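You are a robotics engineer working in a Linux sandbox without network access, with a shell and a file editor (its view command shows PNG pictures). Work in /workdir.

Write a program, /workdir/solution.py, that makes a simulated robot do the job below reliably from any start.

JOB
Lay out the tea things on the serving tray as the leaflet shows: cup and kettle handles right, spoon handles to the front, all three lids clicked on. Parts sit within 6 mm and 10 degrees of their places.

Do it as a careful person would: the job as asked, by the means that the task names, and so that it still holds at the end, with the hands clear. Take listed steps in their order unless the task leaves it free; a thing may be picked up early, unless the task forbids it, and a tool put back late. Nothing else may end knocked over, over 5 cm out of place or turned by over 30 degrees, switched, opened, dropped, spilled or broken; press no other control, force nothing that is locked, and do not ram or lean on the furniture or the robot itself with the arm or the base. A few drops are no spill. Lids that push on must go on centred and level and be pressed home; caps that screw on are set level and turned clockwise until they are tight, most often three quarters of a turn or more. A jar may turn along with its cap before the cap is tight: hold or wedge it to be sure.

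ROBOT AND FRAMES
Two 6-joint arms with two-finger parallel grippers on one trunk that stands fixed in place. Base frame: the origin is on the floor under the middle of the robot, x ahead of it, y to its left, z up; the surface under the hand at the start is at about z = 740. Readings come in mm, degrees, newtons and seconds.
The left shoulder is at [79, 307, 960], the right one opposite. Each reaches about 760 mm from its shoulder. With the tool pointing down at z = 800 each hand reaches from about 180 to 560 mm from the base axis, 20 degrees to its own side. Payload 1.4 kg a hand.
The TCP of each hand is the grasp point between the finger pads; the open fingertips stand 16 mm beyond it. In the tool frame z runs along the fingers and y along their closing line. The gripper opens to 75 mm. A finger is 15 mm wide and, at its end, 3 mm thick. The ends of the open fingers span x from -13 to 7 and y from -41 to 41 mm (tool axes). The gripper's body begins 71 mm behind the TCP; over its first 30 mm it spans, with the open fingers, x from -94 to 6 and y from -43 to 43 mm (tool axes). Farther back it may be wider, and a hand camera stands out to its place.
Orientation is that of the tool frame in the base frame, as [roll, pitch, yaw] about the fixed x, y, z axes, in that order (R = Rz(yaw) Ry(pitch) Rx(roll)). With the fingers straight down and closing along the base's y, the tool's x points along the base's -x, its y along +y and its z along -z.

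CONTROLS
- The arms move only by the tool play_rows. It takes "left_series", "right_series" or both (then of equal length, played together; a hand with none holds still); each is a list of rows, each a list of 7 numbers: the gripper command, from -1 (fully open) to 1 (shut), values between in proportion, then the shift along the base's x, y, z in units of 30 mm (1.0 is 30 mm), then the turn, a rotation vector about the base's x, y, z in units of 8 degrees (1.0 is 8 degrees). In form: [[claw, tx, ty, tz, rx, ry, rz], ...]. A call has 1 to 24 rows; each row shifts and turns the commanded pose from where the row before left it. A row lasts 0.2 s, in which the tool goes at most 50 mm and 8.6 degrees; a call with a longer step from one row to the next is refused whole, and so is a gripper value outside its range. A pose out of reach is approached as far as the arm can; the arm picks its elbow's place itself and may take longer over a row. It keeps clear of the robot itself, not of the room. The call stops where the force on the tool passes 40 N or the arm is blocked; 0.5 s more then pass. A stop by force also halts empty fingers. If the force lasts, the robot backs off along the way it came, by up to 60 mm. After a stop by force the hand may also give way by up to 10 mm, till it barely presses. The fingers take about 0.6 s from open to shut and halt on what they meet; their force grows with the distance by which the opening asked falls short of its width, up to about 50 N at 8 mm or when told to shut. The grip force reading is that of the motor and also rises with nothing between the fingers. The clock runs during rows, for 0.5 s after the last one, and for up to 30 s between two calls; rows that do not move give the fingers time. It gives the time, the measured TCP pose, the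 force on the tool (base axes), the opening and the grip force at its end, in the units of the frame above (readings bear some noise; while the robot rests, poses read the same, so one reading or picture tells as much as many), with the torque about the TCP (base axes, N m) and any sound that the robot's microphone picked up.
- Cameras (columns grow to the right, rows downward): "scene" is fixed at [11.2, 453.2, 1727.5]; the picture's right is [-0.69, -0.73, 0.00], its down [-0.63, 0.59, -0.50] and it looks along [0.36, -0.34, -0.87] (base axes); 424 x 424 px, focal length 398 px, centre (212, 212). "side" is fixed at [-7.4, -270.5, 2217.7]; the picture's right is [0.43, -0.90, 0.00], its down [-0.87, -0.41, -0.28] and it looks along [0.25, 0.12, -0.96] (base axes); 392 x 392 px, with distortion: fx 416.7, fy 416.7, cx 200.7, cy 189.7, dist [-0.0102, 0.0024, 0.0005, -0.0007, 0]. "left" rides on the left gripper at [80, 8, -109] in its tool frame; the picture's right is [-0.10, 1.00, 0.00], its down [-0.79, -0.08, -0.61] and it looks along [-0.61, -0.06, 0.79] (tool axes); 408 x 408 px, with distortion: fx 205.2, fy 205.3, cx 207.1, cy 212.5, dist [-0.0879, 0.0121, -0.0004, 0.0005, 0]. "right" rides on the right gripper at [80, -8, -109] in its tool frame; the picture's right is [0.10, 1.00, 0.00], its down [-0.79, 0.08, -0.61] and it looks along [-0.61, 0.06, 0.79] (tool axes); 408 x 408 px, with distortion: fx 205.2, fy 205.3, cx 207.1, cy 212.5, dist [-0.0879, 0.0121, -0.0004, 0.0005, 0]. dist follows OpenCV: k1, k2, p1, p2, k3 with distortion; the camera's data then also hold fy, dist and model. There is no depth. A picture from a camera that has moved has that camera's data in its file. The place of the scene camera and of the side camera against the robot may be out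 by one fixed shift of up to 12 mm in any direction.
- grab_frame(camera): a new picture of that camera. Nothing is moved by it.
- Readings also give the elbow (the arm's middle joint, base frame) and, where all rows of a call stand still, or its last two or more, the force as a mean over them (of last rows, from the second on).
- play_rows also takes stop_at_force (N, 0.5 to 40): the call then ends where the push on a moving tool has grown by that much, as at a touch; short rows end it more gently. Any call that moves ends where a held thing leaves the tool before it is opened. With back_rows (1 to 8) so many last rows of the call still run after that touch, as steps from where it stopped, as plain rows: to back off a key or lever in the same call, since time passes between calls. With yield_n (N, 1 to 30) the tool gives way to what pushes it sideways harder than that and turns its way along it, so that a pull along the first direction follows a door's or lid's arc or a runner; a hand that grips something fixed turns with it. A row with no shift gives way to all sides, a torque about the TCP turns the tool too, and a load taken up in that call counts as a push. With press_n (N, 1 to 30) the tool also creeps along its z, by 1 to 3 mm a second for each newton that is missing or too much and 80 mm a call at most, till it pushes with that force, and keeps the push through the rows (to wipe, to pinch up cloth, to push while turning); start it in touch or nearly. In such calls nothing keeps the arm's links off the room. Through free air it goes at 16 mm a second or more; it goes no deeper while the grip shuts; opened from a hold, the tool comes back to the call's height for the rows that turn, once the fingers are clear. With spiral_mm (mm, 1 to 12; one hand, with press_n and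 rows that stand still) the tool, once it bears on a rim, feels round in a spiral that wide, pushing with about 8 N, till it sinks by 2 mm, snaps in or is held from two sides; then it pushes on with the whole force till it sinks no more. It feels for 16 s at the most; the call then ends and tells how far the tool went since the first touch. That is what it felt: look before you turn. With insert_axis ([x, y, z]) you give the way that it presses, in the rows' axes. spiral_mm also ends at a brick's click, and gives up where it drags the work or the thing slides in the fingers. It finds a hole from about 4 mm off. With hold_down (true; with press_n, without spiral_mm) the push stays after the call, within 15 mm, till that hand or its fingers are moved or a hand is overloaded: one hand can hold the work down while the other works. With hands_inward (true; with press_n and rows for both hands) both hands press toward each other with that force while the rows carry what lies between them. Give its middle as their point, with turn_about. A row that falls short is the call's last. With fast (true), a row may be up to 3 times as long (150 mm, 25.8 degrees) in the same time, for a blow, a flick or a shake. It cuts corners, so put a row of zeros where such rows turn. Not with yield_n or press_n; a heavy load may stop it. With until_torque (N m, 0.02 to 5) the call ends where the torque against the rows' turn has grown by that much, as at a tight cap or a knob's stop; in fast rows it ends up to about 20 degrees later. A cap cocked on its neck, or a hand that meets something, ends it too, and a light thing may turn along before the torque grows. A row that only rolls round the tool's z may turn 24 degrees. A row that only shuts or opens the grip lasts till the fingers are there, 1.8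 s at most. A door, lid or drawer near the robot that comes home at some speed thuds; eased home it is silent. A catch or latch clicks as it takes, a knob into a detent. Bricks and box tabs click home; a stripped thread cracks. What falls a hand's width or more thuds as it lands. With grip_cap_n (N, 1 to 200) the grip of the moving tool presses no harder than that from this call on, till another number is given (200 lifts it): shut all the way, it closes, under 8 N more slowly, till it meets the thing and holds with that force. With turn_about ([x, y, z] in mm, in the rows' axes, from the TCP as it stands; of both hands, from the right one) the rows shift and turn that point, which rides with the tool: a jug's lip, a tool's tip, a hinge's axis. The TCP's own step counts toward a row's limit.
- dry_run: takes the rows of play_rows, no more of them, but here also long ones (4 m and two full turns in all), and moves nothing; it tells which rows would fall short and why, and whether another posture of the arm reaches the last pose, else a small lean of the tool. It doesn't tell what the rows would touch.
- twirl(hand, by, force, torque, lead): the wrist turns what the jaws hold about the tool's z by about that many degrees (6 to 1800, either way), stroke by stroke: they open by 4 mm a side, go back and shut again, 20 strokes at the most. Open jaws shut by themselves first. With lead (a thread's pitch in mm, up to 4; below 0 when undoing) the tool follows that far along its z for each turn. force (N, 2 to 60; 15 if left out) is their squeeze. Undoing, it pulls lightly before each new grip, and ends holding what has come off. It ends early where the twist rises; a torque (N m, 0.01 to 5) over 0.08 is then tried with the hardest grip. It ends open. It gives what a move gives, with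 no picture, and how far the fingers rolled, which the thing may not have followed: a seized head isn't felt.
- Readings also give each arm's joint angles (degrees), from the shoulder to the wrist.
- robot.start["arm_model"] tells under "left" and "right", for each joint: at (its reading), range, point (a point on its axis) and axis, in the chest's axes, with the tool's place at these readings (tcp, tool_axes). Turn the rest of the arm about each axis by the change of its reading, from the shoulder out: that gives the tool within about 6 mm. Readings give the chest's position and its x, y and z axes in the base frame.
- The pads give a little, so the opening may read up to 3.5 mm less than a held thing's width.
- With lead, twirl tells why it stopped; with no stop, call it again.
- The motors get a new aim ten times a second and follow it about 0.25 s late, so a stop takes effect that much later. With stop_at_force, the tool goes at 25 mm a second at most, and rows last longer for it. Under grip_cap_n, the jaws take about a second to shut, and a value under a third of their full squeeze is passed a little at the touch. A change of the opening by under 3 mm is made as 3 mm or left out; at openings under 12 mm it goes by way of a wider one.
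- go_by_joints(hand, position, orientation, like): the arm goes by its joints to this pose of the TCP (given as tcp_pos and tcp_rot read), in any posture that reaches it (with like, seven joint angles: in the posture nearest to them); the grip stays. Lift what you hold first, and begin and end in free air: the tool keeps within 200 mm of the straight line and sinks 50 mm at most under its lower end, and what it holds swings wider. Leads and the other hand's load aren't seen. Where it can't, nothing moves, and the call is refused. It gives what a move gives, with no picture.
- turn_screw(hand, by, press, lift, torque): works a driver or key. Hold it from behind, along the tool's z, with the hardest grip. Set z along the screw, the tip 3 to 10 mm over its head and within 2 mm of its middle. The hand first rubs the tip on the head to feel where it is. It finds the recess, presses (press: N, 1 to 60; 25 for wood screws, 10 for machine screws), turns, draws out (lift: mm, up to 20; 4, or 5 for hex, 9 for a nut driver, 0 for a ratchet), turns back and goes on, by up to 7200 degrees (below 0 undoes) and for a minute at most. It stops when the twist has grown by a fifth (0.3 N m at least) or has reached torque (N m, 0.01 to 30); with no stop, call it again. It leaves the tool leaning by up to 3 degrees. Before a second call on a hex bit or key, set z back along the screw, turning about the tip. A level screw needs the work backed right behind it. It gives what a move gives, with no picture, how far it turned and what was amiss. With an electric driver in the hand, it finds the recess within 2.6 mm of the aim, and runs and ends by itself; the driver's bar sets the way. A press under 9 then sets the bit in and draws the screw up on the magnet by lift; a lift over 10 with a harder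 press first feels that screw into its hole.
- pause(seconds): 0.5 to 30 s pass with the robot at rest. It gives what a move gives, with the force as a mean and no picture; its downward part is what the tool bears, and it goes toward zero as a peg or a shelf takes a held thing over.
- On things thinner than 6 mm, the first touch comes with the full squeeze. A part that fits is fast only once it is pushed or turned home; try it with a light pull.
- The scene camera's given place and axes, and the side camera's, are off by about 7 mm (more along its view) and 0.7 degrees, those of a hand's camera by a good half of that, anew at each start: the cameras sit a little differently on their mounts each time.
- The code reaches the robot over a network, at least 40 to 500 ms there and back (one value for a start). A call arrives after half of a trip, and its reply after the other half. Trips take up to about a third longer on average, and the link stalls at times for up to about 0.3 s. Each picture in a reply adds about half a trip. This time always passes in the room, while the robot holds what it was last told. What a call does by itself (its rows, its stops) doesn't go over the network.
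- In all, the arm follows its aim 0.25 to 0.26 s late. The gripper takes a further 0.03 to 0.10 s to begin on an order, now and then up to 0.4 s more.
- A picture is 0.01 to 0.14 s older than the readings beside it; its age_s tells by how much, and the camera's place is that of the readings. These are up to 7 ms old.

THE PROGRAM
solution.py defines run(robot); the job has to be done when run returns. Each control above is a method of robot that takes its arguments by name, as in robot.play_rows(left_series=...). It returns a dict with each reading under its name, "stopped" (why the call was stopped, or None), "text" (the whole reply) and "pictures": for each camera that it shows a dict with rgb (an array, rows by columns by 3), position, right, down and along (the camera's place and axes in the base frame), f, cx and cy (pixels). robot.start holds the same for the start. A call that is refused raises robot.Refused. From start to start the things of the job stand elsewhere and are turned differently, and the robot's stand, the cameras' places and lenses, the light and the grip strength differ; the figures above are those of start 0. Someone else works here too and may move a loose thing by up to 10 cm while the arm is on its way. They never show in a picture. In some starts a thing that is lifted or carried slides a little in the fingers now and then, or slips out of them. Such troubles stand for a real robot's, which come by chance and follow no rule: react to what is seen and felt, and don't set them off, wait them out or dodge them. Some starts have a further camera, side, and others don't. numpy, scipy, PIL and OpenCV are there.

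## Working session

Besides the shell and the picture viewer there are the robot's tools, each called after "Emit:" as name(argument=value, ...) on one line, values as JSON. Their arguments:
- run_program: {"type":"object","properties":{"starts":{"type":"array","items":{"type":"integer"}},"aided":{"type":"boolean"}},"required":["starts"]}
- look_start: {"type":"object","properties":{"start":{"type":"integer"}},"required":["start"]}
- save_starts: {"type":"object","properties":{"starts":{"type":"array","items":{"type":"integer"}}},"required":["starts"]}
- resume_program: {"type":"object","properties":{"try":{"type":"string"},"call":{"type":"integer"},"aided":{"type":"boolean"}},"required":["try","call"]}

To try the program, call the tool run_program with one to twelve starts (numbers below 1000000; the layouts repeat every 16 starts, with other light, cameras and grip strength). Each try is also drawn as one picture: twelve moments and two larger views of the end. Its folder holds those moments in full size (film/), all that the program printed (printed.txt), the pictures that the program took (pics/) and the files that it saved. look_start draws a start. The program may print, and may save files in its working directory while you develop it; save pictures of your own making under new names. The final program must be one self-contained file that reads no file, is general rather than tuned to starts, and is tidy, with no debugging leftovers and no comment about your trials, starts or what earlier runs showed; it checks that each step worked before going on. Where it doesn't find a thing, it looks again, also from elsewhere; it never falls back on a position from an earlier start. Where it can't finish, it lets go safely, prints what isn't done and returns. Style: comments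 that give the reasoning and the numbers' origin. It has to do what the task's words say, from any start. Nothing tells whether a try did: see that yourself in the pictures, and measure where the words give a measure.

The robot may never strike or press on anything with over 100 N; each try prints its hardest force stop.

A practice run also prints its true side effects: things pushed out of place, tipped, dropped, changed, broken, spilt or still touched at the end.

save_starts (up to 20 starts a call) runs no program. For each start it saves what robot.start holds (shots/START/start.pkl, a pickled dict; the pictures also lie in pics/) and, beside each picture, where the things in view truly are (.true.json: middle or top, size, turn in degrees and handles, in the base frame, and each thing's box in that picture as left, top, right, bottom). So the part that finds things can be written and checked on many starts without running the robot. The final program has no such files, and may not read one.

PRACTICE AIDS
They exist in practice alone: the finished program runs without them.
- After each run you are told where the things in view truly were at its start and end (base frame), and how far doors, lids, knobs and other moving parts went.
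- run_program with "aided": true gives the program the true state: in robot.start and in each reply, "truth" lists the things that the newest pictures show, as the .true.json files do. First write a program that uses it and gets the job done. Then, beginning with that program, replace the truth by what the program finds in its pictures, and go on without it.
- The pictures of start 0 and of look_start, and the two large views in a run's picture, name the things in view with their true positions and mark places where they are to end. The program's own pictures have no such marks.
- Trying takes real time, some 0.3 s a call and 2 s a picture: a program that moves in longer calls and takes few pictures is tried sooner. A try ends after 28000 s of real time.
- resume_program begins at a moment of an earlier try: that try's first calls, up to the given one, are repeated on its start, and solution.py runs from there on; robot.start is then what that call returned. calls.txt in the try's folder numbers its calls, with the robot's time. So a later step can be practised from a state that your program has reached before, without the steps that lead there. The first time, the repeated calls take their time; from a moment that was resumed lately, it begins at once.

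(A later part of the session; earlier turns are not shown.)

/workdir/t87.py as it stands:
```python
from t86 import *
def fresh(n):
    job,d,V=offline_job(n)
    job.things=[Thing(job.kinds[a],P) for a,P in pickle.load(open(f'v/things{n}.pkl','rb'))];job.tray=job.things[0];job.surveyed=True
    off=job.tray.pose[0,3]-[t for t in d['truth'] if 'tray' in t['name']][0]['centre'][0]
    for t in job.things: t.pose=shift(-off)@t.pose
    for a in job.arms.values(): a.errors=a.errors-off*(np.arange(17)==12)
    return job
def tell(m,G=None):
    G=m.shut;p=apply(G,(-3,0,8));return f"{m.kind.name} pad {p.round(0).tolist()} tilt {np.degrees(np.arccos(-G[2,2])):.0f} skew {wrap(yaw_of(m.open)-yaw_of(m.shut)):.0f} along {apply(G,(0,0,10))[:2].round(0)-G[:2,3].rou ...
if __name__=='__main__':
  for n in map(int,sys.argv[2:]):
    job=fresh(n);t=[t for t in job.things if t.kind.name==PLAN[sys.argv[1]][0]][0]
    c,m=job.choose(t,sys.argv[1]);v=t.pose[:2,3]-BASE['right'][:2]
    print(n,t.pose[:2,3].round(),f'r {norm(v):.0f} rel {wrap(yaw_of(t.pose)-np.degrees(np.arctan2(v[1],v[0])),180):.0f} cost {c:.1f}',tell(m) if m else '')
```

```bash
cd /workdir && sed -n 290,590p src/p8_job.py
```

```text
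        if place in RINGS and thing.kind.period:
            # Its own ring takes it turned any way, where the handle has room.
            upper = thing.kind.bulk[thing.kind.bulk[:, 2] > 20]
            poses += [pose for pose in self.goal(place) @ turn(2, np.arange(30, thing.kind.period, 30))
                      if terrain.clearance(apply(pose, upper)).min() > 8]
        return [pose for pose in poses if place or norm(pose[:2, 3] - thing.pose[:2, 3]) > 130]

    def choose(self, thing, place, *without):
        """The first carry of the easiest way to the place: directly, or with rests for a new grasp.
        With no place, the thing is only to be set aside. The things without are thought away."""
        kind, terrain, arms = thing.kind, self.terrain(thing, *without), list(self.arms.values())
        plain = ~kind.skew

        def costs(pose, grasps, gaps, some):
            table = np.full((2, *grasps.shape[:2]), np.inf)
            table[:, some] = [rate(arm, terrain, pose @ grasps[some], gaps[some, None], kind.entry)
                              for arm in arms]
            return table + kind.costs[:, None] / 2

        def as_skew(table):
            # A skew grasp ends like the plain one that it is listed after.
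            return table[:, np.maximum.accumulate(np.arange(len(plain)) * plain)]

        start = costs(thing.pose, kind.opens, kind.openings, np.ones_like(plain))
        if tilt_of(thing.pose) > 15:
            # The jaws have to shut above the edge that it leans on, or they would grip that too.
            start = np.maximum(start, costs(thing.pose, kind.shuts, kind.widths, np.ones_like(plain)).clip(0, 40))
        start = np.where(kind.skew[:, None], start + kind.costs[:, None] / 2, start)
        aims = [shift(z=kind.drop) @ self.goal(place)] if place else []
        ends = [as_skew(costs(pose, kind.shuts, kind.loose, plain) + pushes_askew(kind.shuts, place))
                for pose in aims]
        # A lid may need a rest in any case, should it swing in the jaws.
        if not place or place in LIDS or (start.min(2) + ends[0].min(2))[:, plain].min() > 6:
            rests = self.rests(thing, place, terrain)
            aims += rests
            ends += [as_skew(costs(pose, kind.opens, kind.openings, plain)) for pose in rests]
        onward = np.zeros(len(aims))
        if place:
            least = np.array([table.min(2).ravel() for table in ends])
            hops = np.array([(row + least).min(1) for row in least]) + 3
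            onward[1:] = hops[1:, 0]
            onward = np.minimum(onward, (hops + onward).min(1))
        else:
            # Left on the tray, it might be in the way again.
            onward += [6 * (pose[2, 3] > TABLE) for pose in aims]
        # Close to its board, the robot refuses some moves that seem to have room.
        onward += [(k >= bool(place)) * max(BOARD_FRONT + 130 - pose[0, 3], 0) / 30 for k, pose in enumerate(aims)]
        total = np.array([start.min(2) + table.min(2) + rest for table, rest in zip(ends, onward)])
        if not np.isfinite(total).any():
            return np.inf, None
        _, hand, grasp = np.unravel_index(total.argmin(), total.shape)
        return total.min(), Move(arms[hand], thing, grasp, start[hand, grasp].argmin(), place,
                                 list(zip(aims, onward)))

    def destination(self, move):
        """The aim, turned as suits the arm, for the thing as it is now held; and if it is the place.

        A saucer always comes down leaning. Anything else that has slid too far for the hand to set
        it level is put down so as well, on the way, and taken anew."""
        place = move.place
        if place:
            move.aims[0] = shift(z=move.kind.drop) @ self.goal(place), move.aims[0][1]
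        poses = np.array([pose for pose, _ in move.aims])[:, None] @ move.kind.turns
        gaps = np.full(len(poses), move.opening)
        gaps[:bool(place)] = loosened(move.width)
        hands = poses[:, :, None] @ [move.shut, inv(move.held)]
        cost = rate(move.arm, self.terrain(move.thing), hands, gaps[:, None, None], move.kind.entry, lack=6.0)
        cost[0] += pushes_askew(hands[0], place)
        cost += np.array([onward for _, onward in move.aims])[:, None, None]
        lean = tilt_of(move.shut @ move.held)
        if move.kind.entry:
            cost[..., 1] = np.inf
        else:
            cost[..., 0] += 1 + lean
            if place and lean > 4:
                cost[0, :, 0] = np.inf
        if not np.isfinite(cost.min()):
            raise Blocked("there is no room for the hand")
        k, spin, move.level = np.unravel_index(cost.argmin(), cost.shape)
        return poses[k, spin], bool(place) and k == 0

    # -- keeping track

    def others(self, *without):
        return [self.board] + [thing.body for thing in self.things if thing not in without]

    def on_tray(self):
        return [self.tray] + [thing for thing in self.things if thing.place]

    def square_up(self, view, near, *without):
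        """Correct the view's pose so that the tray and what is on it show where they are known to be.

        Gives what is left of the arm's errors in this posture, close to the pose near."""
        scene = [thing for thing in self.on_tray() if thing not in without
                 and (thing is self.tray or norm(thing.pose[:2, 3] - near[:2, 3]) < 130)]

        def tried(spread, reach, step, turns):
            return fit([thing.body for thing in scene], [view], self.others(*scene), spread,
                       shift(*near[:3, 3]), window((reach, step), (reach, step), None, None, None, turns))

        pose, score, count = tried(DRIFT, 4.5, 1.5, None)
        if count > 60 and score < 0.4:
            # A good fit finds 0.35 to 0.6 of the edges. The tray may have been pushed.
            pushed, better, _ = tried(DRIFT * (6, 6, 1, 1, 1, 7), 26, 2, (4, 1))
            if better > max(score + 0.08, 0.3):
                push = stood(*pushed[:2, 3], TABLE, yaw_of(pushed)) @ inv(self.tray.pose)
                for thing in self.on_tray():
                    thing.pose = push @ thing.pose
                pose, score = pushed, better
        drift = pose @ inv(self.tray.pose) if score > 0.2 and count > 20 else np.eye(4)
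        view.pose, view.tcp = inv(drift) @ view.pose, inv(drift) @ view.tcp
        return drift

    def spot(self, thing, views, spread, reach=6.0, leaning=False, needed=SEEN):
        """The thing's pose as the views show it, near where it should be; None if it isn't there.

        If it may be leaning on an edge, that is tried all round: the worse it fits, the steeper."""
        kind, others = thing.kind, self.others(thing)

        def tried(pose, reach):
            return fit([(kind.shape, pose)], views, others, spread, window=around(kind, reach, 3 * leaning))

        pose, score, _ = tried(thing.pose, reach)
        if leaning and score < 0.55:
            # One side of the foot stays down, so the middle rises by about 1 % of the foot a degree.
            tips = [shift(z=kind.foot * lean / 100)
                    @ about(kind.shape.middle, turn(2, way) @ turn(1, lean) @ turn(2, -way))
                    for lean in ((10,) if score > 0.4 else (10, 22, 33)) for way in range(0, 360, 45)]
            propped, better, _ = best_fit(tried(thing.pose @ tip, 12) for tip in tips)
            if better > 1.15 * score + 0.01:
                pose, score = propped, better
        return pose if score * (1 + likeness(kind.shape, pose, views, others)) / 2 > needed else None

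    def second_view(self, arm, thing, first):
        """One view can't tell higher from farther off: this one is from 35 degrees aside, if it can be."""
        middle = apply(thing.pose, (0, 0, thing.kind.level))
        poses, q, steep = viewpoints(arm, self.terrain(), middle, (190, 240, 300))
        sights = (poses @ arm.mount())[:, :3, 3] - middle
        apart = np.degrees(np.arccos(unit(sights) @ unit(first.eye - middle)))
        hidden = self.terrain(thing).clearance(middle + unit(sights)[:, None] * np.arange(50, 190, 15)[:, None]) < 20
        merit = apart.clip(0, 35) / 35 + 1.5 * steep - hidden.mean(1) - norm(sights) / 400 - norm(q - arm.q) / 500
        for choice in np.argsort(-merit)[:3]:
            with suppress(Blocked):
                self.travel(arm, poses[choice], self.terrain())
                break
        return arm.look()

    def inspect(self, arm, thing, closely):
        """See how a thing stands that has been set down, be it askew on an edge."""
        views = [arm.look()]
        if closely:
            views.append(self.second_view(arm, thing, views[0]))
        for view in views:
            self.square_up(view, thing.pose, thing)
        pose = self.spot(thing, views, SET_DOWN if closely else STANDING, 12, closely)
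        if pose is None:
            self.look_for(thing)
        else:
            thing.pose = pose

    def confirm(self, thing):
        """Whether two close views bear out a thing that has been glimpsed; they tell its pose better."""
        arm = self.arms["left" if thing.pose[1, 3] > 60 else "right"]
        views = self.look_round(arm, [thing.middle[:2]], (200, 250, 320, 400))
        views += [self.second_view(arm, thing, view) for view in views]
        pose = self.spot(thing, views, FALLEN, 6, True, 1.4 * SEEN) if views else None
        thing.pose = thing.pose if pose is None else pose
        return pose is not None

    def look_for(self, thing, *hints):
        """Find a thing that isn't where it was: near there or at the poses hints, and then farther off."""
        thing.place, views, was, last = None, [], thing.pose, thing.middle
        for radius, count in ((70, 3), (170, 5), (300, 7)):
            for angle in np.arange(count) * 2 * np.pi / count:
                target = last[:2] + radius * np.array([np.cos(angle), np.sin(angle)])
                views += self.look_round(self.arms["left" if target[1] > 60 else "right"], [target],
                                         (280, 340, 400, 460))
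            taken = [t for t in self.things if t.kind.name not in ("basket", "tray") and t is not thing]
            found = find(thing.kind, views, last[:2], (radius + 70,) * 2, self.ground,
                         self.others(thing), taken, [was, *hints])
            for score, glimpse in found[:2]:
                thing.pose = glimpse.pose
                if score > 2.5 * SEEN or score > 0.7 * SEEN and self.confirm(thing):
                    return
                thing.pose = was
        self.things.remove(thing)

    def in_hand(self, move, view, spread):
        """Find how the thing lies in the jaws: as expected, unless a slide explains the view better.
        Gives whether it has slid far.

        The axes are the level line in the pads, the closing line and the third, about upright."""
        across = view.tcp[:3, 1]
        level = unit(np.cross(across, (0, 0, 1)))
        frame = view.tcp @ shift(-3, 0, 8)
        frame[:3, :3] = np.c_[level, across, np.cross(level, across)]
        expected, others = view.tcp @ move.held, self.others(move.thing)

        def tried(pose, spread, reach):
            twists = window(*zip(reach, (1.5, 1.5, 1.5, 3, 3, 3)))
            return fit([(move.kind.shape, pose)], [view], others, spread, frame, twists[twists[:, 2] < 2])

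        # A saucer droops from its rim; other things swing about the closing line. Nothing slides up.
        swings = turn(0, (-24, -12, 0, 12, 24)) if move.kind.entry else turn(1, (-14, 0, 14))
        steady, score, count = tried(expected, spread, 2 * spread)
        slid, better, _ = best_fit(tried(frame @ swing @ inv(frame) @ expected, SLID, (12, 1.5, 9, 6, 6, 3))
                                   for swing in swings)
        move.thing.pose = slid if better - 1.1 * score > max(0.04, 6 / max(count, 1)) else steady
        move.held = inv(view.tcp) @ move.thing.pose
        return norm(between(expected, move.thing.pose)) > 5

    def amiss(self, thing, place):
        """How far the thing is from sitting in the place; up to 1 is good enough."""
        seats = self.seats(place)
        if place in LIDS + PACKS:
            # A pack that lies in its tub, or a lid that has snapped on, can't be placed any better.
            seats, slack = seats[1:], 2
        else:
            slack = 1
        return max(max(norm(off[:3, 3] * (1, 1, 0.7)) / NEAR, tilt_of(off) / SQUARE,
                       abs(wrap(yaw_of(off), thing.kind.period or 1)) / SQUARE)
                   for off in [inv(seat) @ thing.pose for seat in seats]) / slack

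    # -- handling

    def reach_for(self, arm, pose, rise, point, entry=0.0):
        """Go down to the pose, settling on the way where nothing is touched yet: rise above it.

        The point of the tool is what has to go in exactly."""
        before = shift(z=rise) @ backed(pose, entry)
        arm.follow(line(arm, arm.pose, shift(z=7) @ before), speed=20, rest=1)
        arm.follow(line(arm, shift(z=7) @ before, before), speed=7, rest=1)
        arm.settle(before, 0.9, point)
        return line(arm, before, pose, 6)

    def back_off(self, move, height=HOVER):
        """Go up from a grasp, the way the fingers came if they are empty, and out from the board.

        Where the robot is in its own way, the fingers go less far back, and farther out."""
        arm, holding = move.arm, move.held is not None
        for back, out in ((1, 0), (0.6, 0), (0.3, 8), (0, 20)):
            start = arm.pose
            corners = [start, shift(z=8) @ start if holding else backed(start, back * move.kind.entry)]
            end = hover(arm, self.terrain(move.thing), shift(out) @ corners[1], height - 8 * holding,
                        arm.gap, move.carried)
            out = end[0, 3] - corners[1][0, 3]
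            corners += [shift(out, 0, out / 3 if holding else min(2 * out, height)) @ corners[1], end]
            way = np.vstack([line(arm, a, b, 7) for a, b in zip(corners, corners[1:])])
            with suppress(InOwnWay):
                return arm.follow(way[:np.argmin(np.r_[leeway(way) > 0, False])], speed=14, rest=3)
        raise InOwnWay

    def take(self, move):
        """Look at the thing, grip it and lift it. Gives False if it needs another grasp after all."""
        arm, thing, kind = move.arm, move.thing, move.kind
        arm.snapped = arm.aim_known = False      # no error of the command outlasts a carry
        terrain = self.terrain()
        self.travel(arm, hover(arm, terrain, backed(move.target, kind.entry), HOVER, move.opening),
                    terrain, move.opening)
        pose = self.spot(thing, [arm.look()], STANDING)
        if pose is None:
            raise Blocked("it isn't there")
        thing.pose, thing.place = pose, None
        grasp = pose @ move.open
        if leeway(arm.solve(grasp)) < 2.5:
            return False
        tips = apply(grasp, hand_solids(move.opening)[0][0])[:, 2].min()
        rise = 1 if kind.entry else pose[2, 3] + kind.shape.high[2] + 3 - tips
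        arm.follow(self.reach_for(arm, grasp, rise, (0, 0, 12), kind.entry), speed=7, rest=1, touch=True)
        arm.settle(grasp, 1.6, height=0.8, tries=4, touch=True)
        before = arm.pose
        if before[2, 3] - grasp[2, 3] > np.clip(rise / 2, 4.5, 8):
            raise Blocked("the fingers have come down on something")
        arm.grip(0, 6, grip_cap_n=kind.squeeze)
        if not move.gripped():
            raise Blocked("the jaws missed it")
        spread = TAKEN
        if kind.entry:
            move.held = hanging(inv(pose) @ before)
        else:
            # The jaws have centred the thing, have turned it some way into line with them, and shoved it.
            middle, skew = apply(move.shut, (-3, 0, 8)), wrap(yaw_of(move.open) - yaw_of(move.shut))
            held = inv(arm.pose) @ pose
            move.held = (shift(y=-apply(held, middle)[1]) @ held @ about(middle, turn(2, 0.7 * skew))
                         @ shift(*shoved(move.width, skew) * unit(move.shut[:3, 2] * (1, 1, 0))))
            spread = TAKEN + abs(skew) * np.array([0.12, 0, 0, 0, 0, 0.25])
        move.origin = pose @ move.open @ inv(move.shut)
        arm.load = kind.weight
        self.back_off(move)
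        if not move.gripped():
            raise Blocked("it slipped out")
        if self.in_hand(move, arm.look(), spread) and not kind.entry:
            # It has swung in this grasp, and might do so again in any like it.
            kind.costs = kind.costs + 3 * (norm(kind.shuts[..., :3, 3] - move.shut[:3, 3]).min(1) < 8)
        if not kind.entry:
            move.width = max(move.width, arm.gap)
        return True

    def lower(self, move, view, host, aim, rise, drop):
        """From over the aim, which is given in the frame of the thing host: line the held thing up
        with it, and lower it. Gives the aim as the arm has it, and how much too high the thing stays."""
```

```bash
cd /workdir && (OMP_NUM_THREADS=1 timeout 500 python3 smoke.py 0 1 2 3 4 5 6 7 > s1.txt 2>&1 &  OMP_NUM_THREADS=1 timeout 500 python3 smoke.py 8 9 10 11 12 13 14 15 > s2.txt 2>&1; wait); cat s1.txt s2.txt
```

```text
0 45s 437 tea pack*2, sugar lid*2, right saucer*3, left saucer*3, left spoon*2, right spoon*2, undone []
1 43s 441 sugar lid*2, tea lid*2, right saucer*3, left saucer*3, left spoon*2, right spoon*2, undone []
2 26s 360 right saucer*2, left spoon*2, right spoon*2, undone []
3 51s 440 sugar pack*2, tea pack*2, sugar lid*2, right saucer*3, left saucer*3, right spoon*2, undone []
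4 32s 386 tea lid*2, right saucer*2, sweet*2, left spoon*2, right spoon*2, undone []
5 38s 420 kettle*2, sugar pack*2, right saucer*3, left saucer*3, right spoon*2, undone []
6 19s 359 tea lid*2, left spoon*2, right spoon*2, undone []
7 24s 388 sugar*2, tea lid*2, right saucer*2, left spoon*2, right spoon*2, undone []
8 26s 357 sugar lid*2, right saucer*2, right spoon*2, undone []
9 26s 385 sugar lid*2, tea lid*2, right saucer*2, left spoon*2, right spoon*2, undone []
10 33s 400 sugar pack*2, sugar lid*2, tea lid*2, right saucer*2, left saucer*2, right spoon*2, undone []
11 32s 382 right saucer*3, left spoon*2, right spoon*2, undone []
12 25s 400 tea*2, kettle*2, sugar lid*2, tea lid*2, left spoon*2, right spoon*2, undone []
13 31s 394 sugar lid*2, right saucer*3, left spoon*2, right spoon*2, undone []
14 37s 393 right saucer*3, left saucer*2, left spoon*2, right spoon*2, undone []
15 35s 374 tea pack*2, right saucer*2, left spoon*2, right spoon*2, undone []
```

```bash
cd /workdir && (OMP_NUM_THREADS=1 nohup timeout 1500 python3 gen.py 40 85 > g0.txt 2>&1 &) ; (OMP_NUM_THREADS=1 nohup timeout 1500 python3 gen.py 85 130 > g1.txt 2>&1 &); for d in runs/04[0-9]_* runs/05*; do echo "$(basename $d): $(grep -v '^$' $d/printed.txt | cut -c1-110 | head -8 | tr '\n' '|' | cut -c1-420)"; done
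```

```text
040_start114: undone [('tea', None), ('sugar', None), ('kettle', None), ('sugar pack', None), ('tea pack', None), ('napkins'|cpu 3|
041_start114: 
042_start114: 
043_start114: 
044_start114: 
045_start122: undone []|cpu 85|
045_start123: undone []|cpu 95|
045_start124: undone [('glass', 'the glass is not to be seen')]|cpu 118|
045_start125: undone []|cpu 89|
045_start126: undone []|cpu 79|
045_start127: undone []|cpu 92|
045_start128: undone []|cpu 91|
045_start129: undone []|cpu 95|
045_start131: undone []|cpu 107|
045_start132: undone []|cpu 98|
045_start135: undone []|cpu 106|
045_start136: undone []|cpu 90|
046_start1000: The stand needs another go: the jaws missed it|Not done: the stand (stand): the stand is out of reach|Not done: the napkin pack (napkins): it isn't in its place|
046_start1001: The tray is laid.|
046_start1002: The saucer needs another go: the jaws missed it|The tray is laid.|
046_start1003: The sugar tub needs another go: stopped in row 6 (right hand): the held thing left the tool; the commanded pos|The coaster needs another go: the fingers have come down on something|The tray is laid.|
046_start1004: The sweet needs another go: it isn't there|The sweet needs another go: the jaws missed it|The sweet needs another go: the jaws missed it|The sweet needs another go: stopped in row 4 (right hand): the held thing left the tool; the commanded pose is|The sweet needs another go: it slipped out|The tray is laid.|
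046_start1005: The tray is laid.|
046_start1006: The tea lid needs another go: it isn't there|The tray is laid.|
046_start1007: The tray is laid.|
046_start1008: The sweet needs another go: it isn't there|The tray is laid.|
046_start1009: Not done: the tea tub (tea): the tea tub is not to be seen|Not done: the tea pack (tea pack): the tea pack is not to be seen|Not done: the tea lid (tea lid): it isn't in its place|
046_start1010: The stand needs another go: the fingers have come down on something|The spoon needs another go: it isn't there|The tray is laid.|
046_start1011: The sugar pack needs another go: stopped in row 5 (right hand): the held thing left the tool; the commanded po|The sugar pack needs another go: stopped in row 6 (right hand): the held thing left the tool; the commanded po|The saucer needs another go: the jaws missed it|The coaster needs another go: it isn't there|The tray is laid.|
047_start4: sk -50 d -9 lat 10.7 low 30 cap 25: high -1 gap 35/35 fwd 24 side 4 left 10|sk 50 d -9 lat 10.7 low 30 cap 4: high -0 gap 34/34 fwd 27 side 6 left 9|sk -50 d -9 lat 0 low 30 cap 25: high -1 gap 34/34 fwd 28 side -7 left 9|sk 50 d -9 lat 0 low 30 cap 4: high 0 gap 35/34 fwd 26 side -4 left 10|sk -50 d 0 lat 0 low 26 cap 25: high -0 gap 34/34 fwd 24 side -8 left 6|sk 50 d 0 lat 0 low 26 cap 4: high -0 gap 35/34 fwd 23 
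048_start1000: undone [('kettle', None), ('napkins', None), ('sugar lid', None), ('tea lid', None), ('kettle lid', None), ('r|cpu 45|
048_start1004: undone [('kettle', None), ('napkins', None), ('sugar lid', None), ('tea lid', None), ('kettle lid', None), ('r|cpu 46|
048_start1009: undone [('kettle', None), ('napkins', None), ('sugar lid', None), ('tea lid', None), ('kettle lid', None), ('r|cpu 48|
048_start984: undone [('kettle', None), ('napkins', None), ('sugar lid', None), ('tea lid', None), ('kettle lid', None), ('r|cpu 49|
048_start988: undone [('kettle', None), ('napkins', None), ('sugar lid', None), ('tea lid', None), ('kettle lid', None), ('r|cpu 46|
048_start999: undone [('kettle', None), ('napkins', None), ('sugar lid', None), ('tea lid', None), ('kettle lid', None), ('r|cpu 47|
049_start1002: undone [('stand', None), ('kettle', None), ('napkins', None), ('sugar lid', None), ('tea lid', None), ('kettle|cpu 39|
049_start1003: undone [('stand', None), ('kettle', None), ('napkins', None), ('sugar lid', None), ('tea lid', None), ('kettle|cpu 36|
049_start1009: The tea pack needs another go: the jaws missed it|The tea pack needs another go: the jaws missed it|The tea pack needs another go: the jaws missed it|The tea pack needs another go: the jaws missed it|The tea pack needs another go: the jaws missed it|The tea pack needs another go: the jaws missed it|undone [('stand', None), ('kettle', None), ('napkins', None), ('sugar lid', None), ('tea lid', None), ('kettle|cpu 54|
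049_start984: undone [('stand', None), ('kettle', None), ('napkins', None), ('sugar lid', None), ('tea lid', None), ('kettle|cpu 37|
049_start988: crash|undone [('stand', None), ('kettle', None), ('tea pack', None), ('napkins', None), ('sugar lid', None), ('tea l|cpu 64|
049_start999: The tea pack needs another go: the jaws missed it|The tea pack needs another go: the jaws missed it|The tea pack needs another go: the jaws missed it|The tea pack needs another go: the jaws missed it|The tea pack needs another go: the jaws missed it|The tea pack needs another go: the jaws missed it|The tea pack needs another go: the jaws missed it|The tea pack needs another go: the jaws missed it|
050_start1012: The sugar pack needs another go: it isn't there|The tray is laid.|
050_start1013: The tray is laid.|
050_start1014: The sugar pack needs another go: stopped in row 5 (right hand): the held thing left the tool; the commanded po|The tray is laid.|
050_start1015: The sugar pack needs another go: it isn't there|The tray is laid.|
050_start1016: The tea lid needs another go: stopped in row 7 (right hand): the held thing left the tool; the commanded pose |The tray is laid.|
050_start1017: The tray is laid.|
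050_start1018: The tray is laid.|
050_start1019: The tray is laid.|
050_start1020: The tea tub needs another go: it isn't there|The tray is laid.|
050_start1021: The tea lid needs another go: stopped in row 5 (right hand): the held thing left the tool; the commanded pose |The coaster needs another go: stopped in row 10 (right hand): the held thing left the tool; the commanded pose|The coaster needs another go: the jaws missed it|The cup needs another go: the fingers have come down on something|Not done: the coaster (coaster): the coaster is not to be seen|Not done: the glass 
050_start1022: The tea lid needs another go: it isn't there|The tray is laid.|
050_start1023: The tray is laid.|
```

```bash
cd /workdir && cat src/p7_plan.py && cat src/p5_parts.py
```

```text
# ----------------------------------------------------------------------------------------------
# Room to move: everything stands on the table, so a map of heights tells what is in the way
# ----------------------------------------------------------------------------------------------

MAP_ORIGIN, MAP_CELL, MAP_SIZE = np.array([40.0, -800.0]), 2.0, (470, 820)
MARGINS = np.array([1, 3, 5, 8, 12, 17, 24], np.float32)


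def hand_points():
    """Points on the shut gripper, the side that each opens to, and the clearance it needs."""
    points, sides = [], []
    for k, rings in enumerate(hand_solids(0)):
        middles = np.broadcast_to(rings.mean(1, keepdims=True), rings.shape)
        skin = Shape(loft([middles[0], *rings, middles[-1]], BLACK)).surface(8 if k < 2 else 14)
        points.append(np.r_[skin, rings.reshape(-1, 3)])
        sides += [(1, -1)[k] if k < 2 else 0] * len(points[-1])
    points = np.concatenate(points).astype(np.float32)
    return points, np.array(sides, np.float32), np.minimum(0.4 + 0.035 * (16 - points[:, 2]), 4.5)


HAND_POINTS, HAND_SIDES, HAND_NEEDS = hand_points()
# The fifth joint's motor, a drum that stands out from the wrist, in the frame of the fourth link.
MOTOR_POINTS = np.array([(x, *point) for x, radius in ((38, 37), (64, 37), (90, 37), (90, 18))
                         for point in circle(12) * radius - (0, WRIST)])


class Terrain:
    def __init__(self, things, unknown=None):
        """unknown: a function that marks the cells where nothing has been looked at yet."""
        x, y = (MAP_ORIGIN + MAP_CELL * np.stack(np.indices(MAP_SIZE), -1)).transpose(2, 0, 1)
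        height = np.full(MAP_SIZE, TABLE, np.float32)
        if unknown:
            # Nothing is taller than the kettle, but for the leaflet at the back.
            height[unknown(x, y)] = TABLE + 140
            height = np.maximum(height, np.minimum(TABLE + (x - 580) * 1.73, TABLE + 260)).astype(np.float32)
        for thing in things:
            points = apply(thing.pose, thing.kind.skin)
            np.maximum.at(height, self.cells(points), points[:, 2].astype(np.float32))
            if thing.kind.name == "basket":
                # The room's wall runs along the far side of the basket.
                height[y > thing.pose[1, 3] + 150] = 1400
        self.top = height
        # The highest thing within each of the margins.
        self.near = np.stack([cv2.dilate(height, cv2.getStructuringElement(
            cv2.MORPH_ELLIPSE, (2 * int(r / MAP_CELL) + 1,) * 2)) for r in MARGINS], -1)

    @staticmethod
    def cells(points):
        return tuple(np.clip((points[..., k] - MAP_ORIGIN[k]) / MAP_CELL + 0.5, 0, MAP_SIZE[k] - 1)
                     .astype(np.int32) for k in (0, 1))

    def clearance(self, points):
        """About how far the points are from anything, up to the widest margin."""
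        i, j = self.cells(points)
        out = np.full(i.shape, MARGINS[-1])
        close = points[..., 2] - self.near[i, j, -1] < MARGINS[-1]
        above = points[close][:, 2:] - self.near[i[close], j[close]]
        out[close] = np.maximum(above, np.r_[-99, MARGINS[:-1]]).min(1)
        close = points[..., 0] < BOARD_FRONT + MARGINS[-1]
        out[close] = np.minimum(out[close], off_robot(points[close]))
        return out

    def room(self, arm, q, gaps):
        """For each posture: the least clearance beyond what is needed, and the same without the
        fingertips, which have to go close."""
        def hand(T, some=slice(None)):
            return apply(T, HAND_POINTS) + HAND_SIDES[:, None] * (T[:, :3, 1] * half[some])[:, None]

        F, half = links(arm.hand, q), np.broadcast_to(gaps, len(q))[:, None] / 2
        points = hand(arm.true(q))
        slack = self.clearance(points) - HAND_NEEDS
        # The robot also keeps its hand off itself, but goes by its commands.
        close = points[..., 0].min(1) < BOARD_FRONT + 50
        slack[close] = np.minimum(slack[close], off_robot(hand(F[6][close], close)) - 6)
        # The forearm and wrist, as a chain of balls of 45 mm radius.
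        joints = np.stack([F[4], F[3], 0.7 * F[3] + 0.3 * F[2]], 1)[..., :3, 3]
        balls = joints[:, :, None] + [(0, 0, -45), (30, 0, -30), (-30, 0, -30), (0, 30, -30), (0, -30, -30)]
        limb = np.concatenate([balls.reshape(len(q), -1, 3), apply(F[3], MOTOR_POINTS)], 1)
        forearm = np.where(limb[..., 0] > 200, self.clearance(limb), 99).min(1) - 7
        return (np.minimum(slack.min(1), forearm),
                np.minimum(slack[:, HAND_POINTS[:, 2] < -25].min(1), forearm))


def rate(arm, terrain, poses, gaps, entry=0.0, lack=2.5):
    """What speaks against each pose as one to take or leave a thing in; inf if it can't be done.

    The hand comes from above, and for the last entry mm from the side. The fingertips may lack
    so many mm of their clearance, at a cost."""
    shape = poses.shape[:-2]
    poses, gaps = poses.reshape(-1, 4, 4), np.broadcast_to(gaps, shape).ravel()
    cost = np.full(len(poses), np.inf)
    can = np.flatnonzero(leeway(inverse(arm.hand, poses)) > 0)
    q, above = arm.solve(poses[can]), arm.solve(shift(z=45) @ backed(poses[can], entry))
    keep = (leeway(q) > 4) & (leeway(above) > 3)
    can, q = can[keep], q[keep]
    for first in range(0, len(can), 400):
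        some, at = can[first:first + 400], q[first:first + 400]
        tight, wide = terrain.room(arm, at, gaps[some])
        if entry:
            tight, wide = np.minimum((tight, wide), terrain.room(
                arm, np.nan_to_num(arm.solve(backed(poses[some], entry))), gaps[some]))
        cost[some] = np.where((tight > -lack) & (wide > -2.5),
                              5 / (1.5 + wide.clip(0)) - 50 / lack ** 2 * tight.clip(None, 0) + 6 / leeway(at)
                              + (28 / (at[:, 2] - Q_MIN[2])) ** 2 + (at[:, 4] / 70) ** 2, np.inf)
        for bad in arm.troubles:
            cost[some] += 4 * np.exp(-(norm(at - bad) / 25) ** 2)
    return cost.reshape(shape)


def line(arm, start, end, step=20.0):
    """Joint angles that lead the tool straight from one true pose to another."""
    off = between(start, end)
    count = int(max(norm(off[:3]), 4 * norm(off[3:])) / step) + 1
    poses = np.array([nudge(off * k / count) for k in range(1, count + 1)])
    poses[:, :3, :3], poses[:, :3, 3] = poses[:, :3, :3] @ start[:3, :3], poses[:, :3, 3] + start[:3, 3]
    return arm.solve(poses)


def room_with(arm, terrain, q, gap, carried):
    """The clearance in each posture of the arm and of what it carries (points in the tool's frame)."""
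    room = terrain.room(arm, q, gap)[0]
    return room if carried is None else np.minimum(
        room, terrain.clearance(apply(arm.true(q), carried)).min(1) - 4)


def hover(arm, terrain, pose, height, gap, carried=None):
    """The pose raised by height, and moved 18 mm clear of the robot's board if there is room."""
    points = apply(pose, hand_corners(gap) if carried is None else np.r_[hand_corners(gap), carried])
    beside = points[(points[:, 2] < BOARD_TOP) & (abs(points[:, 1]) < BOARD_END + 12)]
    out = min(BOARD_FRONT + 18 - beside[:, 0].min(initial=999), 50)
    poses = np.array([shift(x, 0, height) @ pose for x in np.arange(0, max(out, 0) + 3, 3)])
    q = arm.solve(poses)
    return poses[np.where(leeway(q) > 2, room_with(arm, terrain, np.nan_to_num(q), gap, carried), -99).argmax()]


def route(arm, terrain, goal, gap, carried=None):
    """Legs of joint angles to the true pose goal: straight up, across, and straight down."""
    start, best = arm.pose, (-np.inf, None)
    top = max(start[2, 3], goal[2, 3])
    if leeway(arm.solve(goal)) < 0:
        raise Blocked("out of reach")
    for height, lean in sorted(itertools.product((0, 20, 45, 75, 110, 150, 200), (0, 7, 15, 26, 38)),
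                               key=lambda option: option[0] + 12 * option[1]):
        legs = []
        for end, q in ((start, arm.q), (goal, arm.solve(goal))):
            rise = line(arm, end, shift(z=top + height - end[2, 3]) @ end)
            # As far up as the joints allow; beyond that, leaning back gains height.
            legs.append(np.vstack([q, rise[:np.argmin(np.r_[leeway(rise) > 3, False])]]))
        corners = [legs[0][-1], legs[1][-1]]
        if lean:
            back = lean * np.array([0, -1, 0.2 if lean < 30 else -0.2, 0.8, 0, 0])
            corners[1:1] = [np.clip(q + back, Q_MIN + 8, Q_MAX - 5) for q in corners]
        across = np.vstack([np.linspace(a, b, int(abs(b - a).max() / 2.5) + 2)
                            for a, b in zip(corners, corners[1:])])
        # The arm cuts corners by up to 12 mm when it is well under way.
        places = forward(arm.hand, across)[:, :3, 3]
        under_way = np.minimum(*(norm(places - places[k]) + 3 * abs(across - across[k]).max(1)
                                 for k in (0, -1)))
        room = room_with(arm, terrain, across, gap, carried)
        slack = (room - np.minimum(0.3 * under_way, 12))[under_way > 8].min(initial=0)
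        if slack > best[0]:
            best = slack, [legs[0], across, legs[1][::-1]]
        if slack >= 0:
            break
    if best[0] < -9:
        raise Blocked("no clear way")
    return best[1]


def viewpoints(arm, terrain, target, distances, gap=OPEN):
    """Reachable poses, with room around them, whose camera sees target above the fingertips."""
    heading, tilt, roll, far = np.array(list(itertools.product(
        range(-100, 101, 20), (0, 15, 30, 45), range(-90, 91, 30), distances))).T
    poses = tool(heading, tilt, roll)
    sight = poses[:, :3, :3] @ unit(np.array([-0.28, 0, 0.96]))
    poses[:, :3, 3] = target - sight * far[:, None] - poses[:, :3, :3] @ mount_of(arm.hand)[:3, 3]
    q = arm.solve(poses)
    keep = np.flatnonzero((leeway(q) > 8) & (sight[:, 2] < -0.55))
    if len(keep):
        keep = keep[terrain.room(arm, q[keep], gap)[0] > 15]
    return poses[keep], q[keep], -sight[keep, 2]


# ----------------------------------------------------------------------------------------------
# The things. Sizes and colours were measured in close-ups. Each frame has its origin under the
# thing's middle (under the axis of a cup or kettle), with x toward a handle.
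# ----------------------------------------------------------------------------------------------

WHITE, GLAZE, GREY, STEEL, BLACK = (200,) * 3, (230,) * 3, (120,) * 3, (140,) * 3, (45,) * 3
PINK, GREEN, YELLOW = (205, 150, 170), (55, 120, 70), (195, 180, 45)
BLUE, PURPLE, CORK = (70, 100, 170), (160, 110, 200), (175, 130, 80)
BROWN, GOLD = (105, 68, 60), (165, 135, 75)


def rib(ring):
    """One of the tray's raised outlines; ring(d) gives its corners, d mm outside its middle line."""
    return loft([np.c_[ring(d), np.full(len(ring(d)), z)] for d, z in
                 ((2.4, 5), (2.4, 7), (1.4, RIB_TOP), (-1.4, RIB_TOP), (-2.4, 7), (-2.4, 5))], GOLD)


def tray_shape():
    corners = np.array([(1, 1), (-1, 1), (-1, -1), (1, -1)])
    return Shape(slab(220, 154, 19, BROWN, (-4, 0), (0, 16), (-1, 18), (-4, 18), (-10, TRAY_FLOOR)),
                 *[rib(lambda d: circle(28) * (r + d) + (x, y)) for x, y, r in RINGS.values()],
                 *[rib(lambda d: corners * (a + d, b + d) + (x, y)) for x, y, a, b in FRAMES.values()],
                 step=7)


def leaflet_shape():
    """An A3 sheet that leans back by 30 degrees, with its eight pictures of the tray."""
    sheet, print_ = turn(0, 60), np.array([(44, 17), (-38, 28), (-48, -17), (34, -29)])
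    middles = [(x, 191) for x in (-147, -47, 53, 153)] + [(-147, 61), (-47, 61), (53, 76)]
    return Shape(slab(210, 148.5, 0, GLAZE, (0, -2), (0, 0), place=sheet @ shift(0, 148.5)),
                 *[profiled(lambda d: print_ + m, ((140, 115, 105), (0, 0), (0, 0.3)), sheet)
                   for m in middles],
                 slab(43.5, 30.5, 0, BROWN, (0, 0), (0, 0.3), place=sheet @ shift(148.5, 71.5)),
                 box(WHITE, (-210, 210), (150, 300), (0, 250)), step=9)


def tub_shape(label):
    return Shape(slab(25.8, 40, 8, PINK, (-0.8, 0), (0, 40), (-2.8, 40), (170, 115, 135), (-3.4, 2.5)),
                 *[box(label, (x - 0.3, x + 0.3), (-24.6, 24.6), (12.3, 25.8)) for x in (-25.5, 25.5)],
                 *[box(label, (-14.8, 14.8), (y - 0.3, y + 0.3), (12.3, 25.8)) for y in (-39.7, 39.7)])


def pack_shape(colour):
    return Shape(box(colour, (-19.7, 19.7), (-32, 32), (0, 33)),
                 box(GLAZE, (-7.1, 7.1), (-32.3, 32.3), (0, 33.3)))


def lid_shape(label):
    return Shape(box(PINK, (-29.5, 29.5), (-43.2, 43.2), (0, 11)),
                 box(label, (-14.7, 14.7), (-25.5, 25.5), (10.8, 11.2)))


def stand_shape():
    oval = shift(z=26) @ turn(0, 90) @ np.diag([36, 30, 1, 1])
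    return Shape(lathe(BLACK, (42, 0), (42, 6.6)),
                 *[lathe(BLACK, (1, y - 1), (1, y + 1), place=oval, sides=20) for y in (-15, 15)])


def kettle_shape():
    return Shape(lathe(BLACK, (58, 0), (59, 7), STEEL, (60, 12), (58, 36), (40.8, 122), BLACK,
                       (40.8, 132), WHITE, (37.2, 132), (35, 35, 35), (54, 36), (54, 8)),
                 tube(BLACK, 8.8, (45, 117), (74, 119), (97, 101), (102, 76), (97, 49), (78, 35), (64, 35)),
                 loft([[(-40, 0, 115)] * 3, [(-40, 12, 122), (-40, -12, 122), (-46, 0, 98)],
                       [(-66, 0, 124)] * 3], STEEL), step=4.5)


def cup_shape():
    return Shape(lathe(GLAZE, (24.5, 0), (27.5, 3), (29.8, 51), BLUE, (29.9, 55.6), GLAZE,
                       (30, 62.3), (27.6, 62.3), WHITE, (26, 10), (90, 90, 90)),
                 tube(GLAZE, 3.7, (28, 52), (40, 54), (47, 49), (51.5, 39), (46, 27), (38, 21), (26, 20)))


def glass_shape():
    """All that shows of the glass for sure is its dark rim."""
    return Shape(loft([np.c_[circle(28) * r, np.full(28, z)] for r, z in
                       ((27.4, 91), (30, 91), (30, 92), (27.4, 92), (27.4, 91), (30, 91))], BLACK))


def sweet_shape():
    corners = np.array([(0, 1, 1), (0, -1, 1), (0, -1, -1), (0, 1, -1)])
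    wing = [corners * (0, y, z) + (x, 0, 7) for x, y, z in
            ((10, 0, 0), (10, 4, 2), (19.6, 8.5, 1), (19.6, 0, 0))]
    return Shape(slab(11.2, 8.1, 4, PURPLE, (-3, 0), (0, 3), (0, 11.5), (-3, 14.5)),
                 *[loft(apply(turn(2, a), wing), PURPLE) for a in (0, 180)], step=2.5)


def spoon_shape():
    return Shape(slab(6, 31.7, 0, BLACK, (-1, 0), (0, 2), (0, 9.3), (-1.5, 11), place=shift(0, -26.8)),
                 box(STEEL, (-2.5, 2.5), (5, 25), (4, 6)),
                 lathe(STEEL, (0.6, 0), (1, 5), (0.6, 7), sides=16,
                       place=shift(0, 41.7) @ np.diag([12, 17, 1, 1])))


# -- ways to take hold

SAUCER_RIM = 58.0, 14.0     # radius and height of its lower edge
TILTS = (-35, -20, 0, 15, 28, 38, 46, 52, 57, 60, 62.5)     # positive with the camera below
FINE_TILTS = TILTS + (22, 33, 42)      # for what lies in the narrow strip behind the tray


def shoved(width, skew):
    """How far jaws that shut skew degrees out of line push a thing away (fitted to pictures)."""
    return width * skew ** 2 / 3500


def pinches(width, spots, headings, tilts=TILTS, skews=(), spare=22):
    """Grasps with the fingers upright on two sides: (open pose, shut pose, width, opening, cost).

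    A spot is (x, y, height of the fingertips, cost); the jaws open by spare more than the width. A skew
    grasp comes down turned away from the thing's sides, and turns the thing into line as it shuts."""
    grasps = []
    for (x, y, low, cost), heading, tilt in itertools.product(spots, headings, tilts):
        T = tool(heading, tilt)
        pad, tips = apply(T, (-3, 0, 8)), apply(T, [(5.5, 0, 16), (-11.5, 0, 16)])
        T[:3, 3] = x - pad[0], y - pad[1], low - tips[:, 2].min()
        cost += (tilt / (38 if tilt > 0 else 25)) ** 2
        grasps.append((T, T, width, min(width + spare, OPEN), cost))
        for skew in skews if tilt > 25 else ():
            # Taken near its end, a thing that is pushed far would squirt out.
            risk = np.hypot(x, y) * max(shoved(width, skew) - 5, 0) / 20
            for sign in (-1, 1):
                grasps.append((stood(x, y, 0, sign * skew) @ shift(-x, -y) @ T, T, width,
                               min(width + spare + skew, OPEN), cost + 2 + skew / 8 + risk))
    return grasps


def pokes():
    """Poses in which the shut fingertips bear on the origin from above, and their costs."""
    headings, tilts = np.array(list(itertools.product(range(0, 360, 20), (-15, 0, 15, 28, 40)))).T
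    edge = np.select([tilts > 0, tilts < 0], [5.5, -11.5], -3)
    return tool(headings, tilts, 0 * tilts) @ np.array([shift(-x, 0, -16) for x in edge]), (tilts / 20) ** 2


def rim_pinches():
    """The saucer is wider than the jaws: one finger slides under its rim, the other lies on it."""
    grasps = []
    for tilt, roll, slant in itertools.product((62, 56, 50, 44, 38, 30), (90, -90), (0, -20, 20, -35, 35)):
        T = tool(0, tilt, roll)
        up, down = T[:3, 1] * np.sign(T[2, 1]), T[:3, 2].copy()
        T = T @ turn(1, slant)
        # The lower pad comes up against the rim's edge as the fingertip is about to meet the ground.
        depth = min((13.2 - 3 * up[2]) / -down[2], 18) - 8.5 * abs(np.sin(np.radians(slant)))
        T[:3, 3] = (-SAUCER_RIM[0], 0, SAUCER_RIM[1]) + 20 / 2 * up + depth * down - apply(T, (-3, 0, 16))
        grasps.append((T, T, 3.5, 20, ((62 - tilt) / 10) ** 2 + abs(slant) / 15))
    return grasps


def pad_normal(T):
    """The closing line of a hand that lies on its side, pointing upward."""
    return T[..., :3, 1] * np.sign(T[..., 2:3, 1])


def backed(T, entry):
    """Where fingers that slide in under a rim start from: back up a slope half as steep as the pads."""
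    T = T.copy()
    T[..., :3, 3] += entry * unit((0, 0, 1) - pad_normal(T))
    return T


def kettle_pinches():
    """On its rim, between handle and spout, with the pads leaning inward as its wall does."""
    lean = about((38.7, 0, 129), turn(1, -7))
    return [(turn(2, a) @ lean @ T, turn(2, a) @ lean @ T, *rest)
            for a in (*range(-135, -44, 15), *range(45, 136, 15))
            for T, _, *rest in pinches(5, [(38.7, 0, 117, 0)], (-90, 90), (0, 15, 28, 38), spare=23)]


def hanging(grasp):
    """A pinched saucer in the tool frame: it turns until its wall (22 degrees steep) lies flat
    between the pads, so it hangs with its far side low."""
    out = unit(apply(grasp, (-3, 0, 0)) * (1, 1, 0))
    wall = np.r_[-np.sin(np.radians(22)) * out[:2], np.cos(np.radians(22))]
    pads, point = pad_normal(grasp), 57 * out + (0, 0, 15)
    held = inv(grasp) @ about(point, nudge([0, 0, 0, *np.degrees(np.arccos(wall @ pads))
                                            * unit(np.cross(wall, pads))]))
    return shift(y=-apply(held, point)[1]) @ held


def loosened(width):
    """The opening that lets a thing go."""
    return np.clip(width + 9, 20, OPEN)


class Kind:
    """period: the turn after which it is the same again (0 if round); level: the height of its
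    clearest outline; foot: the radius that it stands within; weight and squeeze in N."""

    def __init__(self, name, shape, period, level, foot=0, weight=0, squeeze=0, grasps=(), count=1):
        self.name, self.shape, self.period, self.level = name, shape, period, level
        self.foot, self.weight, self.squeeze, self.count = foot, weight, squeeze, count
        self.turns = turn(2, np.arange(0, 360, period or 15))
        self.skin = shape.surface(90 if name == "board" else 1.8).astype(np.float32)
        if shape.low[2] > 0 and grasps:
            self.skin = np.r_[self.skin, self.skin[::4] * (0.85, 0.85, 0)]      # the glass's unseen foot
        self.twin = None
        self.entry = 22.0 if name == "saucer" else 0.0      # how far the fingers slide in sideways
        # Tubs and narrow frames leave no room for fingers: the last millimetres are a drop.
        self.drop = {"tea pack": 19, "sugar pack": 19, "spoon": 3, "sweet": 3}.get(name, 0)
        if grasps:
            opens, shuts, self.widths, self.openings, self.costs = map(np.array, zip(*grasps))
            self.opens, self.shuts = self.turns @ opens[:, None], self.turns @ shuts[:, None]
            self.skew = abs(opens - shuts).max((1, 2)) > 0
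            self.loose = loosened(self.widths)
            self.bulk = shape.surface(9)
            self.bulk = np.r_[self.bulk, self.bulk[::2] * (1, 1, 0)]


def make_kinds():
    """All kinds by name. Grasps near a thing's middle cost least; the dear ones are for tight corners."""
    kinds = [
        Kind("tray", tray_shape(), 360, 18),
        Kind("board", Shape(box((60, 60, 65), (-150, BOARD_FRONT), (-BOARD_END, BOARD_END),
                                (796, BOARD_TOP)), step=12), 360, 0),
        Kind("leaflet", leaflet_shape(), 360, 0),
        Kind("basket", Shape(slab(156.5, 116.5, 26, GREY, (-10, 0), (0, 62.5), STEEL, (-3, 62.5), GREY,
                                  (-13, 4)), step=7), 180, 62),
        Kind("stand", stand_shape(), 180, 6, 42, 1.0, 25, pinches(
            32, [(0, 0, 26, 0), (-7, 0, 28, 0.7), (-14, 0, 30, 1.5), (-24, 0, 26, 3)], (0,),
            skews=(20, 30, 40, 50))),
        Kind("kettle", kettle_shape(), 360, 132, 60, 3.0, 50, kettle_pinches()),
        Kind("napkin pack", Shape(box(WHITE, (-50, 50), (-10.5, 10.5), (0, 66)),
                                  box(BLUE, (-12.8, 12.8), (-10.8, 10.8), (0, 66.3))),
             180, 66, 51, 0.3, 15, pinches(21, [(0, 0, 52, 0)], (0,), TILTS[:6])),
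        Kind("kettle lid", Shape(lathe(BLACK, (36, 0), (39, 4), (39, 11), WHITE, (35.2, 12), BLACK,
                                       (8.5, 15), (12, 26), (11.5, 31))),
             0, 12, 37, 0.4, 40, pinches(23, [(0, 0, 16.5, 0)], (0,), spare=28)),
        Kind("coaster", Shape(lathe(CORK, (34, 0), (34, 13), (29.8, 13), (29.8, 6))),
             0, 13, 34, 0.2, 15, pinches(68, [(0, 0, 6.5, 0)], (0,))),
        Kind("sweet", sweet_shape(), 180, 9, 22, 0.1, 6,
             pinches(16, [(0, 0, 5.5, 0)], (0,), FINE_TILTS, (20, 35))
             + pinches(27, [(0, 0, 2.5, 3)], (90,), FINE_TILTS, (20,), spare=36)),
        Kind("saucer", Shape(lathe(GLAZE, (33, 0), (34, 4), (58, 14), (58, 16.5), (52.8, 16.5), BLUE,
                                   (50, 15.4), GLAZE, (27.6, 7.5), (26, 5), sides=36)),
             0, 16, 34, 1.2, 45, rim_pinches(), count=2),
        Kind("spoon", spoon_shape(), 360, 9, 60, 0.2, 25, pinches(
            12, [(0, -12, 3.5, 0), (0, -30, 3.5, 1), (0, -48, 3.5, 2.5)], (-90, 90), FINE_TILTS, (20, 35),
            spare=18), count=2),
        Kind("glass", glass_shape(), 0, 92, 26, 1.2, 20, pinches(60, [(0, 0, 70, 0)], (0,))),
        Kind("cup", cup_shape(), 360, 62, 26, 1.2, 25, pinches(
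            60, [(0, 0, 40, 0)], (0, 20, 40, -20, -40, 180, 160, 140, 200, 220)), count=2)]
    for name, colour in (("tea", GREEN), ("sugar", YELLOW)):
        kinds += [
            Kind(name + " tub", tub_shape(colour), 180, 40, 45, 0.4, 20, pinches(
                52, [(0, 0, 21, 0), (0, -16, 24, 1.5), (0, -29, 29, 3), (0, -35, 31, 10)], (90,), skews=(12, 20))
                + pinches(3, [(0, y, 27, 4) for y in (-38.6, 38.6)] + [(-13, y, 29, 7) for y in (-38.6, 38.6)],
                          (0,), TILTS[2:10], skews=(20,), spare=18)),
            Kind(name + " pack", pack_shape(colour), 180, 33, 38, 0.3, 15, pinches(
                39.5, [(0, 0, 23, 0), (0, -14, 23, 1.5), (0, -24, 23, 3), (0, -32, 26, 9)], (90,), skews=(20, 35))
                + pinches(64, [(0, 0, 23, 1), (-11, 0, 23, 3), (-17, 0, 25, 6), (-22, 0, 26, 12)], (0,))),
            Kind(name + " lid", lid_shape(colour), 180, 11, 52, 0.2, 40, pinches(
                59, [(0, 0, 2, 0), (0, 10, 2, 1), (0, 20, 2, 2), (0, -25, 2, 4)], (90,), skews=(12,))
                + pinches(59, [(0, 0, 4.5, 12), (0, 20, 4.5, 14)], (90,), spare=6))]
    for tea, sugar in zip(kinds[-6:-3], kinds[-3:]):
        tea.twin, sugar.twin = sugar, tea
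    return {kind.name: kind for kind in kinds}


class Thing:
    """One thing in the room, and where it was last seen."""

    def __init__(self, kind, pose):
        self.kind, self.pose = kind, pose
        self.place = None        # the place of the leaflet's plan that it has been laid in

    @property
    def body(self):
        return self.kind.shape, self.pose

    @property
    def middle(self):
        return apply(self.pose, self.kind.shape.middle)

    def covers(self, points):
        """Which of the points lie over or under the thing."""
        local, shape = apply(inv(self.pose), points)[..., :2], self.kind.shape
        if self.kind.period in (0, 360) and abs(shape.low[0] - shape.low[1]) < 9:
            return norm(local) < -shape.low[1]
        return ((local > shape.low[:2]) & (local < shape.high[:2])).all(-1)
```

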